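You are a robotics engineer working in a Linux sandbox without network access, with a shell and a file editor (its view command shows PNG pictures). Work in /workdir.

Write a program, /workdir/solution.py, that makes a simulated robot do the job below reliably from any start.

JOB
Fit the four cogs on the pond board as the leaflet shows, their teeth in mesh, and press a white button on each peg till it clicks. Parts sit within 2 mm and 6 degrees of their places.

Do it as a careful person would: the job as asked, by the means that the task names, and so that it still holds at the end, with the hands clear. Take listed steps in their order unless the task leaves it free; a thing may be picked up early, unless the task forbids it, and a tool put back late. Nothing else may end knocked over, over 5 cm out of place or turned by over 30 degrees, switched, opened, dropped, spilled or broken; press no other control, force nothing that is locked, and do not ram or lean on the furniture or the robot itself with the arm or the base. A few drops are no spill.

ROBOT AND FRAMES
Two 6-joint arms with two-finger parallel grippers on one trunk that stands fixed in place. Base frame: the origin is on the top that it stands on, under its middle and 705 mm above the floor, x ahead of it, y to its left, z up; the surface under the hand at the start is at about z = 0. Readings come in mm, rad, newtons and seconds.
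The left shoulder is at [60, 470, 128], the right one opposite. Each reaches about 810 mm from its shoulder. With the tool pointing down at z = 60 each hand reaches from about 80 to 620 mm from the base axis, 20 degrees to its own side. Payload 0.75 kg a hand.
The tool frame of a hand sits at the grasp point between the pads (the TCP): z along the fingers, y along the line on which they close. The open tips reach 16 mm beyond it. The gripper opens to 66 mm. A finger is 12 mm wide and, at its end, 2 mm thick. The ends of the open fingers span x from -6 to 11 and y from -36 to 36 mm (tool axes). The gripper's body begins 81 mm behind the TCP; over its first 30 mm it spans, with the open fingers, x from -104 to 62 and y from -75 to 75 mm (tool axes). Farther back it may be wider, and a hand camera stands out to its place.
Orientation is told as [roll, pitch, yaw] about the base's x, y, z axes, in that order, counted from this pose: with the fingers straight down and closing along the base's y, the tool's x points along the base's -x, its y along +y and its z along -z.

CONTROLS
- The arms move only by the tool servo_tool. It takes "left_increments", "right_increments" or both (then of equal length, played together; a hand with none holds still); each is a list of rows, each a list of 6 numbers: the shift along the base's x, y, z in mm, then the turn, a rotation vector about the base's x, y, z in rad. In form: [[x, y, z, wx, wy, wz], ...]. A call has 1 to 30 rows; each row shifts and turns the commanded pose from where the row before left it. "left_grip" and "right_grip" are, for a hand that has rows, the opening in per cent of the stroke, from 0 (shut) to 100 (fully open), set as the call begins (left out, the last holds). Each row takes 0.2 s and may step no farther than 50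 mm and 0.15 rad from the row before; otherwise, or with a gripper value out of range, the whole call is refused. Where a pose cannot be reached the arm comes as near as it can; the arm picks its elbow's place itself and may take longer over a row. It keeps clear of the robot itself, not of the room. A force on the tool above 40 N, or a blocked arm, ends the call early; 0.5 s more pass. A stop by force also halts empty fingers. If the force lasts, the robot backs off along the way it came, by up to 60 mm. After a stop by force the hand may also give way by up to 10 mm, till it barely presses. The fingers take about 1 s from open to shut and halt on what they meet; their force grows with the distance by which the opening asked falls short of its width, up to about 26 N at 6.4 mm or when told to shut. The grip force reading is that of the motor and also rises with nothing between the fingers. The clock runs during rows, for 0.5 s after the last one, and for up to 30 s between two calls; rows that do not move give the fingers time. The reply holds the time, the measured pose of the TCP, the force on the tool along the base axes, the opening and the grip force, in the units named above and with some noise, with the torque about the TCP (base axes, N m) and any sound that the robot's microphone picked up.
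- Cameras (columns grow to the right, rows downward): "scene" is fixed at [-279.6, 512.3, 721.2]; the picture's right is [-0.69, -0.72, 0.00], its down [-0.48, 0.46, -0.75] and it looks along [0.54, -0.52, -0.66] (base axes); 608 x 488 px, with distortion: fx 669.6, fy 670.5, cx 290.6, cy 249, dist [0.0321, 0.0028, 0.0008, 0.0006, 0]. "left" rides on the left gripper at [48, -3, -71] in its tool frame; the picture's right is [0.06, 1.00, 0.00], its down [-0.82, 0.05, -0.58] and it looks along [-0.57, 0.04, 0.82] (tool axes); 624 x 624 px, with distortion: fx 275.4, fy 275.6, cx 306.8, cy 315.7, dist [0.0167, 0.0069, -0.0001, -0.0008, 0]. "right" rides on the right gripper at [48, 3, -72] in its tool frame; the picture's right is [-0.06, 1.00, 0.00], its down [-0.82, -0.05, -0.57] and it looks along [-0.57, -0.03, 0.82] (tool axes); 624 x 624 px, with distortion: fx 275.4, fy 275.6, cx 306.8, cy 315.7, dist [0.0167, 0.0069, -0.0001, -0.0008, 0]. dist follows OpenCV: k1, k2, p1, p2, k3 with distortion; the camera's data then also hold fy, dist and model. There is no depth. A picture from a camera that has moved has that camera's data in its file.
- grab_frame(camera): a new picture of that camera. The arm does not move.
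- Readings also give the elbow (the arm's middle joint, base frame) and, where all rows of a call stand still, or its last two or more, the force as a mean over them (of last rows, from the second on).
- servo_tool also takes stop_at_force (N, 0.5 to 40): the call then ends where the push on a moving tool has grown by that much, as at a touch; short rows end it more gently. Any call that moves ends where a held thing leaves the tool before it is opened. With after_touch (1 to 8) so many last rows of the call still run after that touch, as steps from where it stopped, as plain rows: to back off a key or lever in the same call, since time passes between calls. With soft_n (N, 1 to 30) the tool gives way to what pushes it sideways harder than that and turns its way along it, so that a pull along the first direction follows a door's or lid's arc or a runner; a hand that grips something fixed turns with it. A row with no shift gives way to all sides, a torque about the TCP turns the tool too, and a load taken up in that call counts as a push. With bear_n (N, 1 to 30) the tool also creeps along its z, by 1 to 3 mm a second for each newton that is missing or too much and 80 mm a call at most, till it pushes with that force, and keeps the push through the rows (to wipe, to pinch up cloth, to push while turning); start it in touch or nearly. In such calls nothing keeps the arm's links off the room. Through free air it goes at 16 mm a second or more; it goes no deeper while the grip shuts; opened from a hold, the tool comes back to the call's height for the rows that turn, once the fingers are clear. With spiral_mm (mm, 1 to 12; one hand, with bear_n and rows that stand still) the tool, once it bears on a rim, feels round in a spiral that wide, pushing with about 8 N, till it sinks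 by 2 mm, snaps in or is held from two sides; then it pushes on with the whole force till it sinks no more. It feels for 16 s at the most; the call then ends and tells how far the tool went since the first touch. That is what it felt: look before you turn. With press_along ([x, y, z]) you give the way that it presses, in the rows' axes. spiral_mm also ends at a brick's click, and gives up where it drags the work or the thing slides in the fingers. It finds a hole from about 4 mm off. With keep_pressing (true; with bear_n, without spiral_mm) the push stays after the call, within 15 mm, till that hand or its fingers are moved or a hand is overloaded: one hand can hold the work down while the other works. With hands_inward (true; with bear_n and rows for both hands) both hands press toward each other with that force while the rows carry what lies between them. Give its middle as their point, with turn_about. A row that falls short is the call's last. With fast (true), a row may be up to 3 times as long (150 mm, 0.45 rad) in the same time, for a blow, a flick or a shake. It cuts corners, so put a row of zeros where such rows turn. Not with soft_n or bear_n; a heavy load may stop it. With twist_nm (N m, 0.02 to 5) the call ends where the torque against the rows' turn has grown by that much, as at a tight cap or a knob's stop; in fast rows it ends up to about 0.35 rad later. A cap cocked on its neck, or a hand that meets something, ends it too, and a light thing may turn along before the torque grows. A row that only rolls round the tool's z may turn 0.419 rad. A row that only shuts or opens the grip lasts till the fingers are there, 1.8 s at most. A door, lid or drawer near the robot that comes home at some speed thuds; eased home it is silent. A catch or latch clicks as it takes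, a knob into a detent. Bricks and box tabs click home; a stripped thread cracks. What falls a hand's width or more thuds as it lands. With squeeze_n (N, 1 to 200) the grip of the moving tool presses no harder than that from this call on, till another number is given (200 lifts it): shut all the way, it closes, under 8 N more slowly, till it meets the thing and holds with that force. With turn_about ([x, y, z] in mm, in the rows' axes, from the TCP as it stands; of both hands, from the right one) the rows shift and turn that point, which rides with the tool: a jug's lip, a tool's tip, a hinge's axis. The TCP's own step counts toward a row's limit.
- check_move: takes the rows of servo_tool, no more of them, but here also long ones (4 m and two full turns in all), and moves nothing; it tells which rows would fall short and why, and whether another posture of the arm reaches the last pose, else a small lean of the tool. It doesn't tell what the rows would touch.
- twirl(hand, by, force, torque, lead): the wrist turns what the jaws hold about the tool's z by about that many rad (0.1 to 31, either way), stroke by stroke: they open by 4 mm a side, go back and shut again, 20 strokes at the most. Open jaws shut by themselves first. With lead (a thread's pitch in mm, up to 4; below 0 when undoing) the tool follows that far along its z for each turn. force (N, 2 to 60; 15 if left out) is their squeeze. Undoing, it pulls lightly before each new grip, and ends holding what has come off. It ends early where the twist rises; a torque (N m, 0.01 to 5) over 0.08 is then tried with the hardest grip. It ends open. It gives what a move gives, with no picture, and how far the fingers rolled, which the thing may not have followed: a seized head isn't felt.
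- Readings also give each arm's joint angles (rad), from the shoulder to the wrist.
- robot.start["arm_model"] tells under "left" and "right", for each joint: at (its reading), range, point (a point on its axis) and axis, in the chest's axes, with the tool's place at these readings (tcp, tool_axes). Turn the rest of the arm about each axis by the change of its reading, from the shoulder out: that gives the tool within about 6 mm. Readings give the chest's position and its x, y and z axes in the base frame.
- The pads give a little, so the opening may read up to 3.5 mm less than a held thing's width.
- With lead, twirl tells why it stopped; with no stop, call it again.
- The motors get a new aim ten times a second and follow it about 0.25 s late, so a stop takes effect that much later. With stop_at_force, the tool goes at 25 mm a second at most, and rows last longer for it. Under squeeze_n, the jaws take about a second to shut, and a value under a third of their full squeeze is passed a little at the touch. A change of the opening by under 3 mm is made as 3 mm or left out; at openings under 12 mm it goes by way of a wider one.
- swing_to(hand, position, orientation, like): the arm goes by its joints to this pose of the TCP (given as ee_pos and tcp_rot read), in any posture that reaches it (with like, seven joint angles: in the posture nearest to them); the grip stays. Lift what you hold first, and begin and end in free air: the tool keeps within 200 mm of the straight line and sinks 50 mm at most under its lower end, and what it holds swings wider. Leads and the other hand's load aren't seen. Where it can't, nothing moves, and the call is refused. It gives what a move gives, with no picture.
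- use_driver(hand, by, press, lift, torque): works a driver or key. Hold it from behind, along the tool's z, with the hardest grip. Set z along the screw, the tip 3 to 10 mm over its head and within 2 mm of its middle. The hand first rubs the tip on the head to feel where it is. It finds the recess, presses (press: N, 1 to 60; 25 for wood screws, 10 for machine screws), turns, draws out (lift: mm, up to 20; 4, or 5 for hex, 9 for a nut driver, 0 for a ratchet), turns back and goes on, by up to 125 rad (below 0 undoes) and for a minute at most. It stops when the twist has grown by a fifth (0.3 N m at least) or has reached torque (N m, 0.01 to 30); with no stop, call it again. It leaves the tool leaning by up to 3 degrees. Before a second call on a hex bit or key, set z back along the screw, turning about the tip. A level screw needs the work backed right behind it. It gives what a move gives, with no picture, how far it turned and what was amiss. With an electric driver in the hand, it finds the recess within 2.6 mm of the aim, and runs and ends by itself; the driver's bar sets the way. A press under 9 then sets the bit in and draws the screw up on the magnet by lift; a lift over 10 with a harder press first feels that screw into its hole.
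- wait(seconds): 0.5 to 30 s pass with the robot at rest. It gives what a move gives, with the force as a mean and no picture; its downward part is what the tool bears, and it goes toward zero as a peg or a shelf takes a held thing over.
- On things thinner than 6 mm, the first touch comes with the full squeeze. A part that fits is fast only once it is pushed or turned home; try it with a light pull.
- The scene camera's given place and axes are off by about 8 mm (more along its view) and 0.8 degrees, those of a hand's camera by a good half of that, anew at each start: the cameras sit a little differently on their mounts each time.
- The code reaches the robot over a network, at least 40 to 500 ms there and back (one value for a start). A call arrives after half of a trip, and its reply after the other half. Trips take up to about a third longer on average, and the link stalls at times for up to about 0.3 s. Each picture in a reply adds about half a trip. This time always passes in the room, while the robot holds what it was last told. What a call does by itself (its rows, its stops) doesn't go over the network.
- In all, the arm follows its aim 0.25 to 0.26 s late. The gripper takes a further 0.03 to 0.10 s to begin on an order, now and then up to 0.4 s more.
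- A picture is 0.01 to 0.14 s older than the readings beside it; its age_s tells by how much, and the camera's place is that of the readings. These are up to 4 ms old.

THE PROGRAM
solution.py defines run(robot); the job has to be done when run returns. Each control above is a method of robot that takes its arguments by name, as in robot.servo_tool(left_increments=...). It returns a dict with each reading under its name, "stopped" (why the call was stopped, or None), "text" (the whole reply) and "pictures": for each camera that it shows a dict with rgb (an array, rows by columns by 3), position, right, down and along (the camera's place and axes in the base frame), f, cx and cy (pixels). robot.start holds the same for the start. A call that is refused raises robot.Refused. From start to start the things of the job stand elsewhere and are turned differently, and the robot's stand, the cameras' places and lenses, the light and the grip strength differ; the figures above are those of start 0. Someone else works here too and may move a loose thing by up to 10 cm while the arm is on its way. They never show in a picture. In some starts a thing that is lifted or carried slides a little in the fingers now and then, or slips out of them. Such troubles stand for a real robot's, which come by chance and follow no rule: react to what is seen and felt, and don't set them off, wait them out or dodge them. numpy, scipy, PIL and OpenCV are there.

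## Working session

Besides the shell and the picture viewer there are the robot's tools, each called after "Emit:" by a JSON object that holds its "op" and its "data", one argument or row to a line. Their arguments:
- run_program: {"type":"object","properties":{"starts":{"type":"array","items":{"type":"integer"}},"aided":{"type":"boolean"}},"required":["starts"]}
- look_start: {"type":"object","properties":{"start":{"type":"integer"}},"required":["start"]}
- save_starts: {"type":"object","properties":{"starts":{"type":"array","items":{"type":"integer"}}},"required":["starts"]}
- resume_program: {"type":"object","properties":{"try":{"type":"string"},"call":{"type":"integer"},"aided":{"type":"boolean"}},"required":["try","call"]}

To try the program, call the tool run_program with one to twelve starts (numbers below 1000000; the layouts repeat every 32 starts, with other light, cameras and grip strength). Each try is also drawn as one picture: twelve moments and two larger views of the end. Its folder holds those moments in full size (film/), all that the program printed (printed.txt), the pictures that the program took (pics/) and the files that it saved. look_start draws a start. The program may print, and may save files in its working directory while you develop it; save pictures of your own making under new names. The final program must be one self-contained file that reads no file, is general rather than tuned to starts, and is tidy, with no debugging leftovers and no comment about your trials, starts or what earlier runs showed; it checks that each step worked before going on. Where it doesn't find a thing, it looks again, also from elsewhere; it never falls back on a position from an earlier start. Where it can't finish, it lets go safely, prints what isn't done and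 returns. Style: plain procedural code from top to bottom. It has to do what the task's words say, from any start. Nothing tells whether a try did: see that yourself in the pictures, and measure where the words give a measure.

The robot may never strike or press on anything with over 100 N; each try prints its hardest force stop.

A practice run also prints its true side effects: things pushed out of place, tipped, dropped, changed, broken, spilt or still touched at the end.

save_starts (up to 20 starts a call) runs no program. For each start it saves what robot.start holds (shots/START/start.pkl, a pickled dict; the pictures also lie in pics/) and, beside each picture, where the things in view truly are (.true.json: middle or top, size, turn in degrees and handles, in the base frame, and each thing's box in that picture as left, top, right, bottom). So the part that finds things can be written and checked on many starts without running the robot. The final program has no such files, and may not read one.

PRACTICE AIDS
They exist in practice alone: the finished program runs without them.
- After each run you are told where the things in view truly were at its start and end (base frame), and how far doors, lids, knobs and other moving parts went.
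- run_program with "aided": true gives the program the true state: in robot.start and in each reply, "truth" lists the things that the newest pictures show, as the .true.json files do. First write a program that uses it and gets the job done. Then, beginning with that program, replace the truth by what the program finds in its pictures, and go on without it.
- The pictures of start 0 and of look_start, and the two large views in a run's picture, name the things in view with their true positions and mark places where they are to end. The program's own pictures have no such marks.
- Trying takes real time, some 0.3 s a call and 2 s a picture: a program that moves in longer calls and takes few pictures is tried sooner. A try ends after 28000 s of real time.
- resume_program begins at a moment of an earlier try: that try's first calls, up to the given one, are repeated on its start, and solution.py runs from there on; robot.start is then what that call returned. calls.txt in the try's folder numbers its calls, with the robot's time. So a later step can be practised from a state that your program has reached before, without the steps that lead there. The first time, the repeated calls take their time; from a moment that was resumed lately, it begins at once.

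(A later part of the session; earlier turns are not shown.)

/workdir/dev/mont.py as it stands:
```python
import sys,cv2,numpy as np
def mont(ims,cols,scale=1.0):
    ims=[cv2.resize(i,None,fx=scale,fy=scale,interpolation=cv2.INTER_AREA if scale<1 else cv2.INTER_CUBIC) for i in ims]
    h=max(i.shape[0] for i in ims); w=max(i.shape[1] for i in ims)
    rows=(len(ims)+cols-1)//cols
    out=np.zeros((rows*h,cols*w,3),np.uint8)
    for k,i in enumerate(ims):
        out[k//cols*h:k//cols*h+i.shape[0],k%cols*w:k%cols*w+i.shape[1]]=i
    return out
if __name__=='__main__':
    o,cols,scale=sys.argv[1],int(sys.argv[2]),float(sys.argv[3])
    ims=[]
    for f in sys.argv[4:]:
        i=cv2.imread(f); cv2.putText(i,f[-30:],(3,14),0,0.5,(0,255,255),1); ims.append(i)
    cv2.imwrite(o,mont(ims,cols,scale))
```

```bash
cd /workdir; cat src/a_geom.py src/b_board.py
```

```text
from types import SimpleNamespace

import cv2
import numpy as np
from scipy.ndimage import gaussian_filter1d
from scipy.spatial.transform import Rotation

# Lengths are in mm, angles in rad. A pose is a 4 x 4 matrix.

# The toy. The board's frame lies in the middle of the pond, x toward the pink fish's end.
BOARD_TOP = 18.0
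POND = np.array([101.0, 68.27])
FISH = np.array([[-80.3, 51.54], [-28.13, -57.3], [68.56, -50.56]])
PEGS = {"red": np.array([-54.27, -8.21]), "yellow": np.array([-5.9, 22.0]),
        "blue": np.array([26.86, -14.41]), "green": np.array([60.93, 26.16])}
PEG_TOP, PEG_SHOULDER, WASHER = 34.0, 25.5, 1.0
BUTTON_SEAT, BUTTON_TOP = 27.0, 45.7  # of a button that sits loose on its peg
TEETH = {"red": 18, "yellow": 10, "blue": 14, "green": 12}
CRANK = 26.0
WOOD_TINT, POND_TINT = (0.12, -0.3), (-0.17, 0.06)

# The robot.
JOINTS = [0, 1, 3, 4, 5, 6]
WRIST, REACH = 200.0, 594.0  # from the tool's point to the wrist, and from there to the shoulder at most
STIFFNESS = np.array([43, 265, 227, 10, 37, 10]) * 1000.0  # of the joints, in N mm for each rad
STROKE = 66.0
FINGER_END = 15.6
FINGER_SHAPE = np.array([[10.1, 0, 15.6], [-0.4, 0, 15.6], [21, 31, -45], [-21, 2, -45]])
GRIPPER_BODY = np.array([[x, y, -81] for x in (-104, -20, 62) for y in (-75, 0, 75)])
DOWN = np.diag([-1.0, 1.0, -1.0])


# ---------------------------------------------------------------- poses

def pose(rotation=np.eye(3), place=(0, 0, 0)):
    m = np.eye(4)
    m[:3, :3], m[:3, 3] = rotation, place
    return m


def turn(vector):
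    return Rotation.from_rotvec(vector).as_matrix()


def spin(angle):
    return turn([0, 0, angle])


def twist(six):
    return pose(turn(six[3:]), six[:3])


def inverse(m):
    return pose(m[:3, :3].T, -m[:3, :3].T @ m[:3, 3])


def apply(m, points):
    return np.asarray(points, float) @ m[:3, :3].T + m[:3, 3]


def between(a, b):
    """The shift and the turn, in base axes, that take pose a to pose b."""
    return np.r_[b[:3, 3] - a[:3, 3], Rotation.from_matrix(b[:3, :3] @ a[:3, :3].T).as_rotvec()]


def moved(m, six):
    return pose(turn(six[3:]) @ m[:3, :3], m[:3, 3] + six[:3])


def raised(m, height):
    return pose(m[:3, :3], m[:3, 3] + [0, 0, height])


def hand_pose(place, yaw=0.0, pitch=0.0):
    return pose(spin(yaw) @ turn([0, pitch, 0]) @ DOWN, place)


def heading(m):
    """The yaw of a flat thing or of a hand, both told by their y axis."""
    return np.arctan2(-m[0, 1], m[1, 1])


def wrap(angle, period=2 * np.pi):
    return (angle + period / 2) % period - period / 2


def length(vector):
    return float(np.linalg.norm(vector))


def least_squares(residuals, x, rounds=4):
    for _ in range(rounds):
        r = residuals(x)
        slope = np.stack([(residuals(x + 1e-5 * e) - r) / 1e-5 for e in np.eye(len(x))], 1)
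        x = x - np.linalg.lstsq(slope, r, rcond=None)[0]
    return x


# ---------------------------------------------------------------- the arm's kinematics

def kinematics(arm, q):
    """The tool's pose and the Jacobian at the joint angles q."""
    m, axes, points = np.eye(4), [], []
    for axis, point, r in zip(arm.axes, arm.points, turn(arm.axes * (q - arm.q_model)[:, None])):
        axes.append(m[:3, :3] @ axis)
        points.append(apply(m, point))
        m = m @ pose(r, point - r @ point)
    m = m @ arm.tool_model
    return m, np.r_[np.cross(axes, m[:3, 3] - np.array(points)).T, np.array(axes).T]


def tool_at(arm, q):
    return kinematics(arm, q)[0]


def joints_for(arm, goal, q):
    for _ in range(25):
        m, jacobian = kinematics(arm, q)
        change = np.linalg.lstsq(jacobian, between(m, goal), rcond=None)[0]
        q = np.clip(q + change * min(1, 0.25 / (np.abs(change).max() + 1e-9)), *arm.limits)
        if np.abs(change).max() < 1e-5:
            break
    return q


def tool(arm):
    """Where the tool truly is, as well as the calibration knows."""
    return tool_at(arm, arm.q + arm.offsets)


def camera_pose(picture):
    axes = np.c_[picture["right"], picture["down"], picture["along"]]
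    return pose(Rotation.from_matrix(axes).as_matrix(), picture["position"])


def make_arm(robot, name):
    start = robot.start
    model = start["arm_model"][name]
    chest = pose(Rotation.from_matrix(np.array(start["chest axes"]).T).as_matrix(), start["chest position"])
    axes = np.array(model["axis"])[JOINTS] @ chest[:3, :3].T
    arm = SimpleNamespace(
        robot=robot, name=name, axes=axes / np.linalg.norm(axes, axis=1)[:, None],
        points=apply(chest, np.array(model["point"])[JOINTS]), q_model=np.array(model["at"])[JOINTS],
        tool_model=chest @ pose(Rotation.from_matrix(np.array(model["tool_axes"]).T).as_matrix(), model["tcp"]),
        limits=np.array(model["range"])[JOINTS].T, q=np.array(start[name + "_joint angles"])[JOINTS],
        lead=np.zeros(6), going=np.zeros(6), offsets=np.zeros(6), width=start[name + "_gripper_width"], reply=start, board=None,
        taken_at=None, clicked=False)
    arm.limits[0, 2] = 0.3  # keeps the elbow short of straight
    arm.mount_told = inverse(arm.tool_model) @ camera_pose(start["pictures"][name])
    arm.mount, arm.gains = arm.mount_told, first_gains(start["pictures"][name])
    return arm


# ---------------------------------------------------------------- moving

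def play(arm, q):
    """How far each joint's aim has to lead it before it moves. The load of the outstretched arm adds to it."""
    radius = length(tool_at(arm, q)[:2, 3] - arm.points[1, :2])
    return np.array([2.0, 7 + 0.025 * radius, 4.5 + 0.007 * radius, 2.5, 2.5, 2.5]) / 1000


def listen(arm, reply):
    arm.clicked |= "snap" in str(reply.get("heard"))


def send(arm, rows, grip=None, **options):
    options[arm.name + "_increments"] = [[float(v) for v in row] for row in rows]
    if grip is not None:
        options[arm.name + "_grip"] = float(np.clip(100 * grip / STROKE, 0, 100))
    arm.reply = reply = arm.robot.servo_tool(**options)
    read = pose(Rotation.from_euler("xyz", reply[arm.name + "_tcp_rot"]).as_matrix() @ DOWN,
                reply[arm.name + "_ee_pos"])
    arm.q = joints_for(arm, read, np.array(reply[arm.name + "_joint angles"])[JOINTS])
    arm.width = reply[arm.name + "_gripper_width"]
    listen(arm, reply)
    return reply


def move(arm, goal, pace=25.0, grip=None, touching=False, **options):
    """One straight move. Each joint's aim leads it by its play, so that friction holds none back.

    What a free move falls short by is put down to sag, and the next one makes up for it. What a touching
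    move falls short by is not, so that the push does not build up."""
    start = tool(arm)
    way = between(start, goal)
    count = int(np.ceil(max(length(way[:3]) / pace, length(way[3:]) / 0.1, 1)))
    shares = np.r_[np.arange(1, count) / count, 1 - 0.25 / count, 1] if count > 2 else np.arange(1, count + 1) / count
    q = first = arm.q
    lead, path = arm.lead, q + arm.offsets
    aim, rows = tool_at(arm, q + lead), []
    for share in shares:
        path = joints_for(arm, moved(start, way * share), path)
        change = path - arm.offsets - q
        going = np.abs(change) > 0.0004
        q, lead = np.where(going, q + change, q), np.where(going, np.sign(change) * play(arm, q), lead)
        step = between(aim, tool_at(arm, q + lead))
        parts = int(np.ceil(max(length(step[:3]) / 48, length(step[3:]) / 0.14, 1)))
        rows += [step / parts] * parts
        aim = tool_at(arm, q + lead)
    rows.append(np.zeros(6))
    for k in range(0, len(rows), 30):
        reply = send(arm, rows[k:k + 30], grip, **options)
        if reply["stopped"]:
            break
    arm.lead, arm.going = q + lead - arm.q, np.sign(lead)
    if reply["stopped"]:
        arm.lead = np.zeros(6)
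    elif not touching:
        arm.lead = np.where((arm.q - first) * np.sign(lead) > 0.003, lead,
                            np.clip(arm.lead, -play(arm, q), play(arm, q)))
    return reply


def settle(arm, goal, within=0.7, height_within=1.2, tries=5, **options):
    """Moves, and corrects till the readings agree with the goal."""
    for _ in range(tries):
        reply = move(arm, goal, **options)
        miss = between(tool(arm), goal)
        if reply["stopped"] or (length(miss[:2]) < within and abs(miss[2]) < height_within
                                and length(miss[3:]) < 0.01 * within):
            break
    return reply


def creep(arm, point, way, push=0.0):
    """Shifts a point of the tool a little, and adds to its downward push, in N.

    The shift is made by the waist, the shoulder and the wrist's pitch alone, so that fewer joints stick and slip.
    The push is shared out among the joints so that it does not drive the point sideways."""
    m, jacobian = kinematics(arm, arm.q + arm.offsets)
    slopes = jacobian[:3] + np.cross(jacobian[3:].T, m[:3, :3] @ point).T
    change = np.zeros(6)
    change[[0, 1, 4]] = np.linalg.solve(slopes[:, [0, 1, 4]], way)
    change[np.abs(change) * np.linalg.norm(slopes, axis=0) < 0.15] = 0
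    change[1] *= way[2] != 0
    going = np.where(change == 0, arm.going, np.sign(change))
    change += 0.8 * (going - arm.going) * play(arm, arm.q) - push * slopes[2] / STIFFNESS
    aim = arm.q + arm.lead
    reply = send(arm, [between(tool_at(arm, aim), tool_at(arm, aim + change)), np.zeros(6)])
    arm.lead, arm.going = aim + change - arm.q, going
    if reply["stopped"]:
        arm.lead = np.zeros(6)
    return reply


def relax(arm):
    """Brings the joints' aims back to where the joints are, which takes any push off."""
    send(arm, [between(tool_at(arm, arm.q + arm.lead), tool_at(arm, arm.q)) / 3] * 3)
    arm.lead, arm.going = np.zeros(6), np.zeros(6)


def set_grip(arm, opening, rows=3, **options):
    return send(arm, [np.zeros(6)] * rows, opening, **options)


# ---------------------------------------------------------------- pictures

def make_view(picture, camera, gains=1.0):
    rgb = (picture["rgb"] * gains).astype(np.float32)
    return SimpleNamespace(picture=picture, rgb=rgb, camera=camera, size=np.array(rgb.shape[1::-1]),
                           clear=np.ones(rgb.shape[:2], np.uint8))


def hand_view(arm, picture):
    """A hand's picture, with its camera's calibrated pose and a mask of what the fingers hide."""
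    q = joints_for(arm, camera_pose(picture) @ inverse(arm.mount_told), arm.q)
    hand = tool_at(arm, q + arm.offsets)
    view = make_view(picture, hand @ arm.mount, arm.gains)
    view.q, view.tool = q, hand
    for side in (-1, 1):
        corners = project(view, hand, (FINGER_SHAPE + [0, arm.width / 2, 0]) * [1, side, 1])
        corners = np.vstack([corners, view.size * [(1 + side) / 2, 1]]).astype(np.int32)
        cv2.fillConvexPoly(view.clear, cv2.convexHull(corners), 0)
    view.clear = cv2.erode(view.clear, np.ones((5, 5)))
    return view


def look(arm):
    reply = arm.robot.grab_frame(camera=arm.name)
    listen(arm, reply)
    view = hand_view(arm, reply["pictures"][arm.name])
    seen(arm, view)  #DEV
    return view


def project(view, m, points):
    """The pixels of points given in the frame m. What lies far outside the view lands off the picture."""
    p, picture = apply(inverse(view.camera) @ m, points), view.picture
    depth = np.maximum(p[..., 2], 1.0)
    x, y = np.clip(p[..., 0] / depth, -2, 2), np.clip(p[..., 1] / depth, -2, 2)
    k1, k2, p1, p2, k3 = picture.get("dist", np.zeros(5))
    r = x * x + y * y
    gain = 1 + r * (k1 + r * (k2 + r * k3))
    return np.stack([picture["cx"] + picture["f"] * (x * gain + 2 * p1 * x * y + p2 * (r + 2 * x * x)),
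                     picture["cy"] + picture.get("fy", picture["f"])
                     * (y * gain + 2 * p2 * x * y + p1 * (r + 2 * y * y))], -1)


def sample(image, pixels):
    pixels = pixels.astype(np.float32)
    return cv2.remap(image, pixels[..., 0], pixels[..., 1], cv2.INTER_LINEAR)


def in_picture(view, pixels, margin=5):
    inside = ((pixels > margin) & (pixels < view.size - 1 - margin)).all(-1)
    column, row = np.clip(pixels, 0, view.size - 1).astype(int).T
    return inside & (view.clear[row, column] > 0)


def tint(colour):
    """How red and how blue a colour is, each as the log of its ratio to green."""
    r, g, b = np.log(np.moveaxis(colour, -1, 0) + 3)
    return r - g, b - g


def balance(colours, true_tint):
    """The gains that give these colours their true tint."""
    red, blue = np.array(true_tint) - np.median(tint(colours), axis=1)
    return np.exp([red, 0, blue])


def first_gains(picture):
    """A first white balance, from the wood that covers most of the top."""
    colours, x, y = plan_view(make_view(picture, camera_pose(picture)), 10.0, 4.0)
    return balance(colours[(colours.max(-1) > 45) & (x < 420)], WOOD_TINT)


def normals(view, m, points, tangents):
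    """Pixels and normals of an edge. The normals point to the left of the tangents, as the picture is seen."""
    pixels = project(view, m, points)
    along = project(view, m, points + 0.1 * tangents) - pixels
    return pixels, np.c_[along[:, 1], -along[:, 0]] / (np.linalg.norm(along, axis=1)[:, None] + 1e-12)


def scan(view, pixels, across, reach):
    """The colours along each normal, at steps of half a pixel."""
    steps = np.arange(-reach - 5, reach + 5.1, 0.5)
    line = pixels[:, None] + steps[:, None] * across[:, None]
    side = 0.7 * across[:, None, ::-1] * [1, -1]
    return (sample(view.rgb, line - side) + sample(view.rgb, line + side)) / 2


def strongest(response, colours, reach):
    """The offset and height of each scan's peak, and the colours just before and after it."""
    rows, middle = np.arange(len(response)), response.shape[1] // 2
    k = 10 + response[:, 10:-10].argmax(1)
    a, b, c = response[rows, k - 1], response[rows, k], response[rows, k + 1]
    offset = (k - middle + np.clip(0.5 * (a - c) / np.minimum(a - 2 * b + c, -1e-9), -1, 1)) / 2
    return offset, np.where((b >= a) & (b >= c), b, 0), colours[rows, k - 6], colours[rows, k + 6]


def rise(signal):
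    return gaussian_filter1d(signal, 2, axis=1, order=1)


def fit(view, m, edges, reaches, prior=None, spread=(50, 50, 50, 0.5, 0.5, 0.5), least=15):
    """Fits a pose to the edges that edges(view, m, reach) finds. Gives it, and how many edge points agree."""
    prior, weight, agreeing = m if prior is None else prior, 0.5 / np.array(spread), 0
    for reach in reaches:
        points, found, across = edges(view, m, reach)
        if len(points) < least:
            return m, 0
        for _ in range(2):
            def misses(six):
                return ((project(view, m @ twist(six), points) - found) * across).sum(1)
            miss = misses(np.zeros(6))
            slope = np.stack([(misses(1e-4 * e) - miss) / 1e-4 for e in np.eye(6)], 1)
            trust = 1 / (1 + (miss / (reach / 4)) ** 2)
            drift = between(np.eye(4), inverse(prior) @ m)
            m = m @ twist(-np.linalg.solve(slope.T @ (slope * trust[:, None]) + np.diag(weight ** 2),
                                           slope.T @ (trust * miss) + weight ** 2 * drift))
        agreeing = int((np.abs(miss) < 0.7).sum())
    return m, agreeing


# ---------------------------------------------------------------- the board

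def board_print():
    """Points and tangents of the pond's rim (kind 0), its waves (1) and its fish (2 orange, 3 pink)."""
    lines = []
    for corner, way in (((1, -1), (0, 1)), ((1, 1), (-1, 0)), ((-1, 1), (0, -1)), ((-1, -1), (1, 0))):
        share = np.linspace(0.03, 1.97, 70)[:, None]
        lines.append((POND * (corner + share * way), np.tile(way, (70, 1)), 0))
    x = np.linspace(-97, 97, 130)
    for k in range(5):
        angle = 0.1884 * x + 0.986 - 1.005 * k
        lines.append((np.c_[x, 25.843 * k - 51.873 + 2.417 * np.sin(angle)],
                      np.c_[np.ones(130), 0.455 * np.cos(angle)], 1))
    angle = np.radians(np.linspace(35, 325, 24))
    for fish, kind in zip(FISH, (2, 2, 3)):
        lines.append((fish + np.c_[7.93 * np.cos(angle), 4.78 * np.sin(angle)],
                      np.c_[-7.93 * np.sin(angle), 4.78 * np.cos(angle)], kind))
    points, tangents = (np.pad(np.vstack([line[k] for line in lines]), ((0, 0), (0, 1))) for k in (0, 1))
    return points, -tangents, np.concatenate([[kind] * len(p) for p, _, kind in lines])


BOARD_PRINT = board_print()


def is_pond(colour):
    red, blue = tint(colour)
    return (red < -0.06) & (red > -0.5) & (blue > -0.1) & (blue < 0.28) & (colour[..., 1] > 30)


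def board_edges(view, m, reach):
    points, tangents, kind = BOARD_PRINT
    pixels, across = normals(view, m, points, tangents)
    colours = scan(view, pixels, across, reach)
    step = rise(colours)
    line = 20 * gaussian_filter1d(colours[..., 0], 3, axis=1, order=2)
    response = np.choose(kind[:, None], [-step[..., 2], line, step[..., 2], step[..., 1]])
    response /= gaussian_filter1d(colours[..., 1], 4, axis=1) + 5
    offset, height, inner, outer = strongest(response, colours, reach)
    good = np.choose(kind, [is_pond(inner) & (outer[:, 0] > 1.05 * outer[:, 2]), is_pond(inner) & is_pond(outer),
                            is_pond(outer) & (inner[:, 0] > 1.5 * inner[:, 2]),
                            is_pond(outer) & (inner[:, 0] > 1.15 * inner[:, 1])])
    good &= (height > 0.02) & in_picture(view, pixels, reach + 4)
    return points[good], (pixels + offset[:, None] * across)[good], across[good]


def plan_view(view, height, cell):
    """The picture laid onto a level plane: its colours, and the x and y of each cell."""
    x, y = np.meshgrid(np.arange(20, 560, cell), np.arange(-420, 640, cell))
    pixels = project(view, np.eye(4), np.stack([x, y, np.full(x.shape, height)], -1))
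    return sample(cv2.GaussianBlur(view.rgb, (0, 0), 1), pixels), x, y


def find_board(view):
    """Searches the whole picture for the board. Gives its pose and how many edge points agree."""
    colours, x, y = plan_view(view, BOARD_TOP, 4.0)
    votes = np.where(is_pond(colours), 1, np.where(colours.max(-1) > 45, -1, 0)).astype(np.float32)
    u, v = np.meshgrid(np.arange(-144, 145, 4.0), np.arange(-144, 145, 4.0))
    tries = []
    for yaw in np.radians(np.arange(0, 180, 4)):
        outside = (np.abs(np.stack([u, v], -1) @ spin(yaw)[:2, :2]) - POND).max(-1)
        stencil = np.where(outside < 0, 1, np.where(outside < 20, -1, 0)).astype(np.float32)
        score = cv2.filter2D(votes, -1, stencil, borderType=cv2.BORDER_CONSTANT)
        tries.append((score.max(), yaw, x.flat[score.argmax()], y.flat[score.argmax()]))
    _, yaw, *place = max(tries)
    fits = [fit(view, pose(spin(yaw + flip), [*place, BOARD_TOP]), board_edges, (14, 10, 7, 5, 3, 2, 2))
            for flip in (0, np.pi)]
    return max(fits, key=lambda result: result[1])


def track_board(arm, view):
    """Brings the arm's idea of the board up to date, and tells whether the picture showed it."""
    spread = (10, 10, 0.3, 0.001, 0.001, 0.1)
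    m, agreeing = fit(view, arm.board, board_edges, (10, 6, 4, 2, 2), spread=spread)
    if agreeing < 350 or length(between(arm.board, m)[:2]) > 4:
        other, count = find_board(view)
        if count > 1.15 * agreeing + 30 and other[2, 2] > 0.998 and abs(wrap(heading(other) - heading(m))) < 1.5:
            level = pose(spin(heading(other)), [*other[:2, 3], BOARD_TOP])
            m, agreeing = fit(view, level, board_edges, (6, 4, 2, 2), spread=spread)
    note('board', agreeing, between(arm.board, m) * [1, 1, 1, 57, 57, 57])  #DEV
    if agreeing >= 90:
        arm.board = m
    return agreeing >= 90


# ---------------------------------------------------------------- the fingers and the calibration

def finger_edges(view, m, reach):
    """The outline of the open fingers' ends. With a long reach, each finger is sought as a whole."""
    corners = np.array([[13.77, 10.35, -5], [10.1, 0, 15.55], [-0.4, 0, 15.58], [-6.35, 1.56, -2]])
    share = np.linspace(0.15, 0.85, 12)[:, None]
    results = []
    for side in (-1, 1):
        ends = (corners + [0, STROKE / 2, 0]) * [1, side, 1]
        points = np.vstack([a + share * (b - a) for a, b in zip(ends, ends[1:])])
        pixels, across = normals(view, m, points, -side * np.repeat(np.diff(ends, axis=0), 12, 0))
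        if reach > 5:
            shifts = np.mgrid[-35:36, -35:36].reshape(2, -1).T[:, None]
            light = cv2.GaussianBlur(np.log(view.rgb.mean(2) + 15), (0, 0), 1.2)
            contrast = sample(light, pixels + shifts + 2.5 * across) - sample(light, pixels + shifts - 2.5 * across)
            pixels = pixels + shifts[np.clip(contrast, -0.3, 0.3).sum(1).argmax()]
        colours = scan(view, pixels, across, min(reach, 3))
        offset, height, _, _ = strongest(rise(colours.mean(2)), colours, reach)
        results.append([part[height > 1.5] for part in (points, pixels + offset[:, None] * across, across)])
    return [np.vstack(parts) for parts in zip(*results)]


def calibrate(arm, views, boards):
    """Finds the camera's mount from the fingers, and the joints' offsets from several views of the board."""
    blend = make_view(views[0].picture, arm.mount_told)
    blend.rgb = np.mean([view.rgb for view in views], 0)
    fingers, agreeing = fit(blend, np.eye(4), finger_edges, (30, 30, 3, 2, 2), spread=(8, 8, 8, 0.01, 0.01, 0.01))
    points, found, across = finger_edges(blend, fingers, 2)
    keep = np.abs(((project(blend, fingers, points) - found) * across).sum(1)) < 0.7
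    seen = [inverse(view.camera) @ board for view, board in zip(views, boards)]

    def unpack(x):
        return x[:6], arm.mount_told @ twist(x[6:12]), pose(spin(x[14]), [x[12], x[13], BOARD_TOP])

    def residuals(x):
        offsets, blend.camera, board = unpack(x)
        gaps = [between(board, tool_at(arm, view.q + offsets) @ blend.camera @ m) for view, m in zip(views, seen)]
        tips = ((project(blend, np.eye(4), points) - found) * across).sum(1)[keep]
        return np.r_[(np.array(gaps) / [0.5, 0.5, 0.5, 0.002, 0.002, 0.002]).ravel(), tips / 4,
                     offsets / 0.03, x[6:9] / 5, x[9:12] / 0.008]

    x = least_squares(residuals, np.r_[np.zeros(12), boards[0][:2, 3], heading(boards[0])])
    worst = np.abs(residuals(x)[:6 * len(views)]).max()
    note('calib', arm.name, 'fingers', agreeing, 'worst', worst, 'offs', np.degrees(x[:6]), 'dX', x[6:9], np.degrees(x[9:12]), 'board', x[12:14], np.degrees(x[14]), 'fing', between(np.eye(4), inverse(arm.mount_told) @ inverse(fingers) @ arm.mount_told)[:3])  #DEV
    if agreeing < 35 or worst > 5:
        return False
    arm.offsets, arm.mount, arm.board = unpack(x)
    return True
```

```bash
cd /workdir; cat src/c_parts.py src/x_drop.py src/z_dev.py; ls runs | tail -30; cat dev/tp.py dev/crop.py
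```

```text
# ---------------------------------------------------------------- the cogs and the buttons

def ring(radius, height, count=40):
    angle = np.arange(count) * 2 * np.pi / count
    return np.c_[radius * np.cos(angle), radius * np.sin(angle), np.full(count, height)]


def part_shape(kind):
    """The corners of the convex bodies that make up a part. Its frame lies in the middle of its foot."""
    if kind == "white":
        profile = (9.15, 0), (9.15, 12.3), (8.5, 13.6), (7.4, 14.9), (4.9, 16.8), (1.5, 18)
        return [np.vstack([ring(radius, height) for radius, height in profile])]
    pitch = 2.0 * TEETH[kind]
    tooth = np.array([[pitch + out, side * half * share, z]
                      for out, half in ((-5.3, 2.85), (-0.25, 2.76), (3.5, 0.78))
                      for side in (-1, 1) for z, share in ((0, 0.32), (1.83, 1), (7.2, 1), (9, 0.32))])
    disc = np.vstack([ring(pitch - 4.35, 0, 72), ring(pitch - 4.35, 9, 72)])
    hub = np.vstack([ring(10.8, 8), ring(10.8, 23), ring(9.8, 24)])
    return [disc, hub] + [tooth @ spin(2 * np.pi * k / TEETH[kind]).T for k in range(TEETH[kind])]


SHAPES = {kind: part_shape(kind) for kind in [*TEETH, "white"]}


def has_colour(kind, colour):
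    red, blue = tint(colour)
    if kind == "red":
        return (red > 0.6) & (red - blue > 0.6) & (blue > -0.75)
    if kind == "yellow":
        return (blue < -0.75) & (red > -0.1) & (red < 0.5)
    if kind == "blue":
        return (blue - red > 0.6) & (blue > 0.15)
    if kind == "green":
        return (red < -0.4) & (blue < -0.25)
    return (blue - red > -0.55) & (blue - red < 0.3) & (np.abs(red + blue) < 0.4) & (colour[..., 1] > 15)


def colour_mask(view, kind):
    """The pixels of a part's colour. White is what is clearly less warm than the wood around it."""
    colours = cv2.GaussianBlur(view.rgb, (0, 0), 1.2)
    mask = has_colour(kind, colours)
    if kind == "white":
        red, blue = tint(colours)
        cool = np.clip(128 + 100 * (blue - red), 0, 255).astype(np.uint8)
        around = np.minimum(cv2.medianBlur(cool, 151), 100)
        mask &= (cool > around + 14) & (red > -0.09)
    return cv2.morphologyEx(mask.astype(np.uint8) & view.clear, cv2.MORPH_OPEN, np.ones((3, 3)))


def silhouette(view, m, kind):
    """The part's mask in the picture, and the corners of each of its bodies' outlines."""
    mask, outlines = np.zeros_like(view.clear), []
    for body in SHAPES[kind]:
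        pixels = project(view, m, body)
        hull = cv2.convexHull(pixels.astype(np.float32), returnPoints=False).ravel()
        cv2.fillConvexPoly(mask, np.round(16 * pixels[hull]).astype(np.int32), 1, shift=4)
        outlines.append(np.c_[body, pixels][np.r_[hull, hull[0]]])
    return mask, outlines


def part_outline(view, m, kind):
    """Points on the part's outline where the fingers do not hide it, with their pixels and outward normals."""
    mask, outlines = silhouette(view, m, kind)
    rows = []
    for corners in outlines:
        sides = np.diff(corners, axis=0)
        ends = np.r_[0, np.cumsum(np.linalg.norm(sides[:, 3:], axis=1) + 1e-9)]
        way = np.arange(0, ends[-1], 1.5 if kind == "white" else 2.5)
        k = np.searchsorted(ends, way, side="right") - 1
        sides = sides[k] / np.diff(ends)[k, None]
        rows.append(np.c_[corners[k] + (way - ends[k])[:, None] * sides, sides[:, 4], -sides[:, 3]])
    rows = np.vstack(rows)
    for gap in (1.6, 4):
        rows = rows[in_picture(view, rows[:, 3:5] + gap * rows[:, 5:]) & in_picture(view, rows[:, 3:5])]
        column, row = np.round(rows[:, 3:5] + gap * rows[:, 5:]).astype(int).T
        rows = rows[mask[row, column] == 0]
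    return rows[:, :3], rows[:, 3:5], rows[:, 5:]


def part_edges(kind):
    def edges(view, m, reach):
        points, pixels, across = part_outline(view, m, kind)
        if len(points) == 0:
            return points, pixels, across
        colours = scan(view, pixels, across, reach)
        own = has_colour(kind, gaussian_filter1d(colours, 1.5, axis=1))
        step = rise(45 * (colours / 100) ** 2.2 if kind == "white" else colours)
        border = np.roll(own, 5, 1) & (kind == "white" or ~np.roll(own, -5, 1))
        response = np.linalg.norm(step - 0.7 * step.mean(2, keepdims=True), axis=2)
        offset, height, _, _ = strongest(response * border, colours, reach)
        good = height > (0.4 if kind == "white" else 0.6)
        return points[good], (pixels + offset[:, None] * across)[good], across[good]
    return edges


def fit_part(view, kind, m, reaches, spread):
    """Fits a part near m. Gives its pose and the share of its outline that the picture bears out."""
    m, agreeing = fit(view, m, part_edges(kind), reaches, spread=spread, least=10)
    return m, agreeing / max(len(part_outline(view, m, kind)[0]), 30)


def ground_point(view, pixel, height):
    """The point at this height that the pixel shows, or None."""
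    picture = view.picture
    ray = view.camera[:3, :3] @ [*((pixel - [picture["cx"], picture["cy"]]) / picture["f"]), 1]
    return view.camera[:3, 3] + ray * (height - view.camera[2, 3]) / ray[2] if ray[2] < -0.2 else None


def overlap(view, kind, m, blob):
    mask = silhouette(view, m, kind)[0] & view.clear
    return cv2.countNonZero(mask & blob) / cv2.countNonZero(mask | blob)


def centre_on(view, kind, m, blob, any_height=False):
    """Slides a part along the top, and if asked along the line of sight, till its outline covers the blob."""
    aim = cv2.moments(blob)
    for _ in range(3):
        has = cv2.moments(silhouette(view, m, kind)[0] & view.clear)
        if not has["m00"]:
            break
        slope = project(view, pose(place=m[:3, 3]), np.eye(3)[:2]) - project(view, m, np.zeros(3))
        shift = [aim[key] / aim["m00"] - has[key] / has["m00"] for key in ("m10", "m01")]
        farther = (np.sqrt(has["m00"] / aim["m00"]) - 1) * (apply(m, [0, 0, 9]) - view.camera[:3, 3])
        m = pose(m[:3, :3], m[:3, 3] + np.r_[np.linalg.solve(slope.T, shift), 0] + any_height * farther)
    return m


def turn_to_crank(view, m):
    """Turns the red cog's frame by whole teeth, so that its x axis points at the crank."""
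    turns = [m @ pose(spin(2 * np.pi * k / TEETH["red"])) for k in range(TEETH["red"])]
    crank = np.vstack([ring(2.5, z, 8) + [CRANK, 0, 0] for z in (12, 16, 20, 24)])
    pixels = np.array([project(view, turned, crank) for turned in turns])
    pale = ~has_colour("red", sample(view.rgb, pixels)) & in_picture(view, pixels.reshape(-1, 2)).reshape(-1, 32)
    return turns[pale.sum(1).argmax()]


def fit_to_blob(view, kind, m, blob, any_way=False):
    """Fits a part to the edges around a blob. Gives a score from 0 to 1, and the pose."""
    if kind == "white":
        spread = (8, 8, 8, 0.2, 0.2, 0.001) if any_way else (20, 20, 0.7, 0.001, 0.001, 0.001)
        m, share = fit_part(view, kind, m, (5, 4, 3, 2, 2), spread)
        return share * overlap(view, kind, m, blob), m
    spread = (20, 20, 20, 0.3, 0.3, 1) if any_way else (20, 20, 20, 0.03, 0.03, 1)
    turns = [m @ pose(spin(2 * np.pi * step / 4 / TEETH[kind])) for step in range(4)]
    m = max((fit_part(view, kind, turned, (6, 4, 3), spread) for turned in turns), key=lambda result: result[1])[0]
    m, share = fit_part(view, kind, m, (4, 3, 2, 2), spread)
    return share, m


def hole_evidence(view, kind, m):
    """Above zero if the part's hole shows where this pose puts it, below zero if it should and does not."""
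    sight = apply(inverse(m), view.camera[:3, 3])
    facing = sight[2] / length(sight)
    if kind == "white" and facing > 0:
        return 0.0
    hole, rim = (sample(view.rgb, project(view, m, ring(radius, 24 * (facing > 0), 16))[None])[0]
                 for radius in (1.2, 7))
    steps = np.maximum(rim - hole.mean(0), 0) if kind == "white" else rim - hole.mean(0)
    contrast = np.sort(np.linalg.norm(steps, axis=1))[1] / (length(rim.mean(0)) + 5)
    return (min(6 * contrast, 1) - 0.4) * min(2 * abs(facing), 1)


def standing_part(view, kind, place, blob):
    """The fit, if any, of a part that stands upright on a tray or on the top."""
    m = centre_on(view, kind, pose(place=[*place[:2], 6]), blob)
    return [fit_to_blob(view, kind, m, blob)] if overlap(view, kind, m, blob) > 0.4 else []


def fallen_part(view, kind, place, blob):
    """The best fit, if any, among all the ways in which a part may come to rest after a fall."""
    def possible(m):
        return -15 < apply(m, [0, 0, 9])[2] < 70 and m[2, 2] > (-0.985 if kind == "white" else -0.85)

    if not 0.3 < blob.sum() / max(silhouette(view, pose(place=place), kind)[0].sum(), 1) < 3:
        return []
    tilts = (90, 125, 162) if kind == "white" else (20, 45, 133)
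    leans = [np.eye(3)] + [turn(np.radians(tilt) * spin(k * np.pi / 6)[:, 0]) for tilt in tilts for k in range(12)]
    guesses = [centre_on(view, kind, pose(lean, place - 9 * lean[:, 2]), blob, True) for lean in leans]
    guesses[1:] = sorted(guesses[1:], key=lambda m: -overlap(view, kind, m, blob))
    fits = [fit_to_blob(view, kind, m, blob, True) for m in guesses[:12] if overlap(view, kind, m, blob) > 0.55]
    fits = [(score, m) for score, m in fits + standing_part(view, kind, place, blob) if possible(m)]
    return sorted(fits, key=lambda f: f[0] + 0.3 * hole_evidence(view, kind, f[1]) + 0.05 * (f[1][2, 2] > 0.99))[-1:]


def find_parts(view, kind, fallen):
    """All parts of this kind in the picture, as (score, pose)."""
    _, labels, stats, centres = cv2.connectedComponentsWithStats(colour_mask(view, kind))
    results = []
    for k in np.flatnonzero(stats[1:, cv2.CC_STAT_AREA] > 60) + 1:
        place = ground_point(view, centres[k], 14.0)
        if place is not None and 60 < place[0] < 500 and abs(place[1]) < 640:
            results += (fallen_part if fallen else standing_part)(view, kind, place, (labels == k).astype(np.uint8))
    return [(score, turn_to_crank(view, m) if kind == "red" else m) for score, m in results]


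import random as _random
_move, _pick = move, pick
_DROP = {'at': None, 'n': {}}
def pick(job, arm, kind, peg, place):
    r = _pick(job, arm, kind, peg, place)
    key = (kind, peg)
    _DROP['at'] = None
    if not job.troubles and _random.random() < 0.7:
        _DROP['at'] = _random.choice([0.05, _random.random(), _random.random(), _random.uniform(0.6, 1)])
        _DROP['kind'] = kind
    return r
def move(arm, goal, *a, **k):
    way = between(tool(arm), goal)
    if _DROP['at'] is not None and arm.taken_at is not None and length(way[:2]) > 60:
        f, _DROP['at'] = _DROP['at'], None
        _move(arm, moved(tool(arm), way * f), *a, **k)
        send(arm, [np.r_[way[:3] / length(way[:3]) * 12 * (0.1 < f < 0.8), 0, 0, 0]] * 3, 40)
        r = set_grip(arm, 0, 6)
        kind = _DROP['kind']
        arm.robot.grab_frame(camera='scene')
        T = [t for t in _REC[0].log[-1][2].get('truth', []) if t['name'] == ('peg button' if kind == 'white' else kind + ' cog')]
        note('DROP', kind, round(f, 2), [(t['centre'], t['tilt']) for t in T if t['centre'][2] < 52])
        return dict(r, stopped='dropped')
    return _move(arm, goal, *a, **k)


import pickle as _pk
import sys as _sys,builtins as _b
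_REC=[None]; _OUT=[_sys.stdout]
def print(*a,**k):
    _b.print(*a,**k)
    if not k and _OUT[0] is not _sys.stdout: _b.print(*a,file=_OUT[0],flush=True)
np.set_printoptions(linewidth=220,suppress=True,precision=2)
def note(*a):
    r=_REC[0]
    print(f"[{len(r.log)-1 if r else ''}]",*[round(float(x),2) if isinstance(x,(float,np.floating)) else x for x in a],file=_OUT[0],flush=True)
class _Rec:
    def __init__(s,robot):
        s._r=robot; s.start=robot.start; s.Refused=robot.Refused; s.log=[('start',{},robot.start)]; s.keep=[]
    def __getattr__(s,name):
        f=getattr(s._r,name)
        def g(**kw):
            r=f(**kw); s.log.append((name,kw,r))
            if r.get('stopped'): note('STOPPED',r['stopped'])
            for l in r['text'].split('\n'):
                if not l.startswith(('t:','left','right','chest','taken','stops so far')): note('TEXT',l)
            return r
        return g
def tr(arm,place):
    r=_REC[0].log[-1][2]
    bs=[t for t in r.get('truth',[]) if 'button' in t['name']]
    if not bs: return ''
    t=min(bs,key=lambda t:np.linalg.norm(np.array(t['centre'])-place))
    return f"T z{t['centre'][2]:.0f} t{t['tilt']}"
def keep(*a):
    if _REC[0]: _REC[0].keep.append((len(_REC[0].log)-1,)+a)
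def seen(arm,view): keep('view',arm.name,{k:v for k,v in vars(arm).items() if k not in('robot','reply')})
_run=run
def run(robot):
    _REC[0]=r=_Rec(robot); _OUT[0]=open('notes.txt','w')
    try: _run(r)
    finally: _pk.dump((r.log,r.keep),open('log.pkl','wb'))
013_start1
013_start24
014_start13
014_start16
014_start2
014_start25
014_start30
014_start8
015_start100
015_start101
015_start102
015_start103
015_start105
015_start106
015_start107
015_start108
015_start110
015_start111
015_start113
015_start117
016_start200
016_start201
016_start202
016_start203
016_start204
016_start205
017_start206
017_start207
017_start208
017_start209
import sys,pickle
log,kp=pickle.load(open(sys.argv[1]+'/log.pkl','rb')); name=sys.argv[2]; last=None
for i,(n,k,r) in enumerate(log):
    if not int(sys.argv[3])<=i<=int(sys.argv[4]): continue
    ts=[(t['centre'],t['tilt']) for t in r.get('truth',[]) if name in t['name']]
    w=[(h[0],r[h+'_ee_pos'],r[h+'_gripper_width']) for h in('left','right') if h+'_increments' in k]
    print(i,n[:5],r.get('t'),w,ts if ts!=last else '',r.get('stopped') or '',r.get('heard') or ''); last=ts
import sys,pickle; sys.path[:0]=['.','dev']
import numpy as np,cv2
from mont import mont
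log,kp=pickle.load(open(sys.argv[1]+'/log.pkl','rb'))
box=[int(v) for v in sys.argv[2].split(',')]; z=float(sys.argv[3])
ims=[]
for i in map(int,sys.argv[4:]):
    while log[i][0]!='grab_frame': i+=1
    im=(255*(log[i][2]['pictures'][log[i][1]['camera']]['rgb'][box[1]:box[3],box[0]:box[2],::-1]/255.)**.6).astype(np.uint8); im=cv2.resize(im,None,fx=z,fy=z,interpolation=cv2.INTER_CUBIC); cv2.putText(im,str(i),(3,14),0,.5,(0,255,255)); ims.append(im)
cv2.imwrite('view/a.png',mont(ims,4))
```

```bash
cd /workdir; grep -n -E "STAND UP|STOPPED|DROP|part:|width" runs/017_start208/notes.txt | cut -c1-260 | tail -40; echo; grep -n -E "STAND UP|STOPPED|DROP|part:|width" runs/017_start207/notes.txt | cut -c1-260 | tail -40
```

```text
196:[242] width 16.7 [ 0.37 -0.88  0.07]
199:[249] DROP white 0.78 [([232.0, 425.0, 15.0], 0), ([235.0, 365.0, 15.0], 0), ([234.0, 245.0, 9.0], 90), ([262.0, -167.0, 15.0], 0)]
200:The white part: the move was stopped.
207:[266] width 16.7 [-1.03  0.32  0.03]
264:[326] width 16.7 [ 1.21 -1.13  2.32]
267:[333] DROP white 0.05 [([230.0, 407.0, 15.0], 0), ([234.0, 245.0, 9.0], 90), ([262.0, -167.0, 15.0], 0)]
268:The white part: the move was stopped.
275:[350] width 17.0 [0.02 0.52 0.79]
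336:[412] width 17.0 [ 0.5  -0.33 -0.47]
339:[419] DROP white 0.37 [([234.0, 245.0, 9.0], 90), ([299.0, -90.0, 15.0], 0)]
340:The white part: the move was stopped.
347:[438] width 17.0 [-0.27 -0.08  0.33]
417:The white part: the part is not where it was seen.
422:[556] STAND UP 93.11 by 55.0 [-0.26 -0.03 -0.97] [ 0.64  0.07 -0.77]
423:[561] STOPPED stopped in row 5 (left hand): the force on the tool passed its limit at 45 N (the readings are from after the stop); the commanded pose is now the measured one
425:The white part: the fingers met something.
430:[573] STAND UP 91.68 by 55.0 [-0.26 -0.03 -0.97] [ 0.64  0.08 -0.77]
431:[579] STOPPED stopped in row 5 (left hand): the force on the tool passed its limit at 41 N (the readings are from after the stop); the commanded pose is now the measured one
433:The white part: the fingers met something.
438:[591] STAND UP 95.03 by 55.0 [-0.26 -0.03 -0.97] [ 0.64  0.07 -0.77]
439:[598] STOPPED stopped in row 5 (left hand): the force on the tool passed its limit at 47 N (the readings are from after the stop); the commanded pose is now the measured one
441:The white part: the fingers met something.
446:[610] STAND UP 92.22 by 55.0 [-0.26 -0.03 -0.97] [ 0.64  0.07 -0.77]
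447:[615] STOPPED stopped in row 5 (left hand): the force on the tool passed its limit at 50 N (the readings are from after the stop); the commanded pose is now the measured one
449:The white part: the fingers met something.
454:[627] STAND UP 93.25 by 55.0 [-0.26 -0.03 -0.97] [ 0.64  0.07 -0.77]
455:[632] STOPPED stopped in row 5 (left hand): the force on the tool passed its limit at 46 N (the readings are from after the stop); the commanded pose is now the measured one
457:The white part: the fingers met something.
462:[644] STAND UP 91.59 by 55.0 [-0.26 -0.03 -0.97] [ 0.64  0.08 -0.77]
463:[649] STOPPED stopped in row 5 (left hand): the force on the tool passed its limit at 48 N (the readings are from after the stop); the commanded pose is now the measured one
465:The white part: the fingers met something.
470:[661] STAND UP 95.19 by 55.0 [-0.26 -0.02 -0.97] [ 0.64  0.06 -0.77]
471:[666] STOPPED stopped in row 5 (left hand): the force on the tool passed its limit at 50 N (the readings are from after the stop); the commanded pose is now the measured one
473:The white part: the fingers met something.
478:[678] STAND UP 92.85 by 55.0 [-0.26 -0.03 -0.97] [ 0.64  0.07 -0.77]
479:[683] STOPPED stopped in row 5 (left hand): the force on the tool passed its limit at 44 N (the readings are from after the stop); the commanded pose is now the measured one
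481:The white part: the fingers met something.
486:[695] STAND UP 93.08 by 55.0 [-0.26 -0.03 -0.97] [ 0.64  0.07 -0.77]
487:[700] STOPPED stopped in row 5 (left hand): the force on the tool passed its limit at 47 N (the readings are from after the stop); the commanded pose is now the measured one
489:The white part: the fingers met something.

276:The white part: the fingers met something.
281:[369] STAND UP 162.83 by 50.0 [-0.12  0.13 -0.98] [ 0.43 -0.47 -0.77]
282:[377] STOPPED stopped in row 4 (left hand): the force on the tool passed its limit at 49 N (the readings are from after the stop); the commanded pose is now the measured one
284:The white part: the fingers met something.
291:[399] width 16.8 [-0.58 -0.12 -0.31]
378:The white part: the part is not where it was seen.
383:[481] STAND UP 163.32 by 50.0 [-0.17  0.03 -0.98] [ 0.63 -0.11 -0.77]
384:[491] width 16.9 [ 0.05 -0.35  1.69]
387:[503] STAND UP 84.67 by 55.0 [-0.25  0.06 -0.97] [ 0.62 -0.16 -0.77]
388:[511] width 16.9 [-0.13  0.4  -0.68]
393:[530] width 16.9 [0.31 0.55 0.86]
439:[578] STOPPED stopped in row 3 (left hand): the force on the tool passed its limit at 45 N (the readings are from after the stop); the commanded pose is now the measured one
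441:The white part: the fingers met something.
446:[590] STAND UP 163.01 by 45.0 [-0.42 -0.07 -0.91] [ 0.34  0.06 -0.94]
447:[599] STOPPED stopped in row 3 (left hand): the force on the tool passed its limit at 55 N (the readings are from after the stop); the commanded pose is now the measured one
449:The white part: the fingers met something.
454:[613] STAND UP 165.88 by 55.0 [-0.28 -0.58 -0.77] [ 0.11  0.23 -0.97]
455:[620] STOPPED stopped in row 3 (left hand): the force on the tool passed its limit at 40 N (the readings are from after the stop); the commanded pose is now the measured one
457:The white part: the fingers met something.
462:[634] STAND UP 162.47 by 50.0 [ 0.05  0.17 -0.98] [-0.19 -0.61 -0.77]
463:[639] STOPPED stopped in row 4 (left hand): the force on the tool passed its limit at 51 N (the readings are from after the stop); the commanded pose is now the measured one
465:The white part: the fingers met something.
470:[651] STAND UP 164.46 by 50.0 [-0.13  0.11 -0.98] [ 0.49 -0.42 -0.77]
471:[654] STOPPED stopped in row 5 (left hand): the force on the tool passed its limit at 44 N (the readings are from after the stop); the commanded pose is now the measured one
473:The white part: the fingers met something.
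478:[665] STAND UP 165.0 by 50.0 [-0.13  0.12 -0.98] [ 0.48 -0.43 -0.77]
479:[668] STOPPED stopped in row 5 (left hand): the force on the tool passed its limit at 46 N (the readings are from after the stop); the commanded pose is now the measured one
481:The white part: the fingers met something.
486:[680] STAND UP 161.44 by 45.0 [-0.39 -0.17 -0.91] [ 0.31  0.14 -0.94]
487:[686] STOPPED stopped in row 3 (left hand): the force on the tool passed its limit at 49 N (the readings are from after the stop); the commanded pose is now the measured one
489:The white part: the fingers met something.
494:[701] STAND UP 163.47 by 50.0 [-0.1   0.14 -0.98] [ 0.38 -0.52 -0.77]
495:[707] STOPPED stopped in row 6 (left hand): the force on the tool passed its limit at 46 N (the readings are from after the stop); the commanded pose is now the measured one
497:The white part: the fingers met something.
502:[719] STAND UP 165.25 by 50.0 [-0.13  0.12 -0.98] [ 0.48 -0.43 -0.77]
503:[723] STOPPED stopped in row 2 (left hand): the force on the tool passed its limit at 48 N (the readings are from after the stop); the commanded pose is now the measured one
505:The white part: the fingers met something.
510:[734] STAND UP 165.59 by 50.0 [-0.14  0.11 -0.98] [ 0.51 -0.4  -0.77]
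511:[737] STOPPED stopped in row 6 (left hand): the force on the tool passed its limit at 43 N (the readings are from after the stop); the commanded pose is now the measured one
513:The white part: the fingers met something.
```

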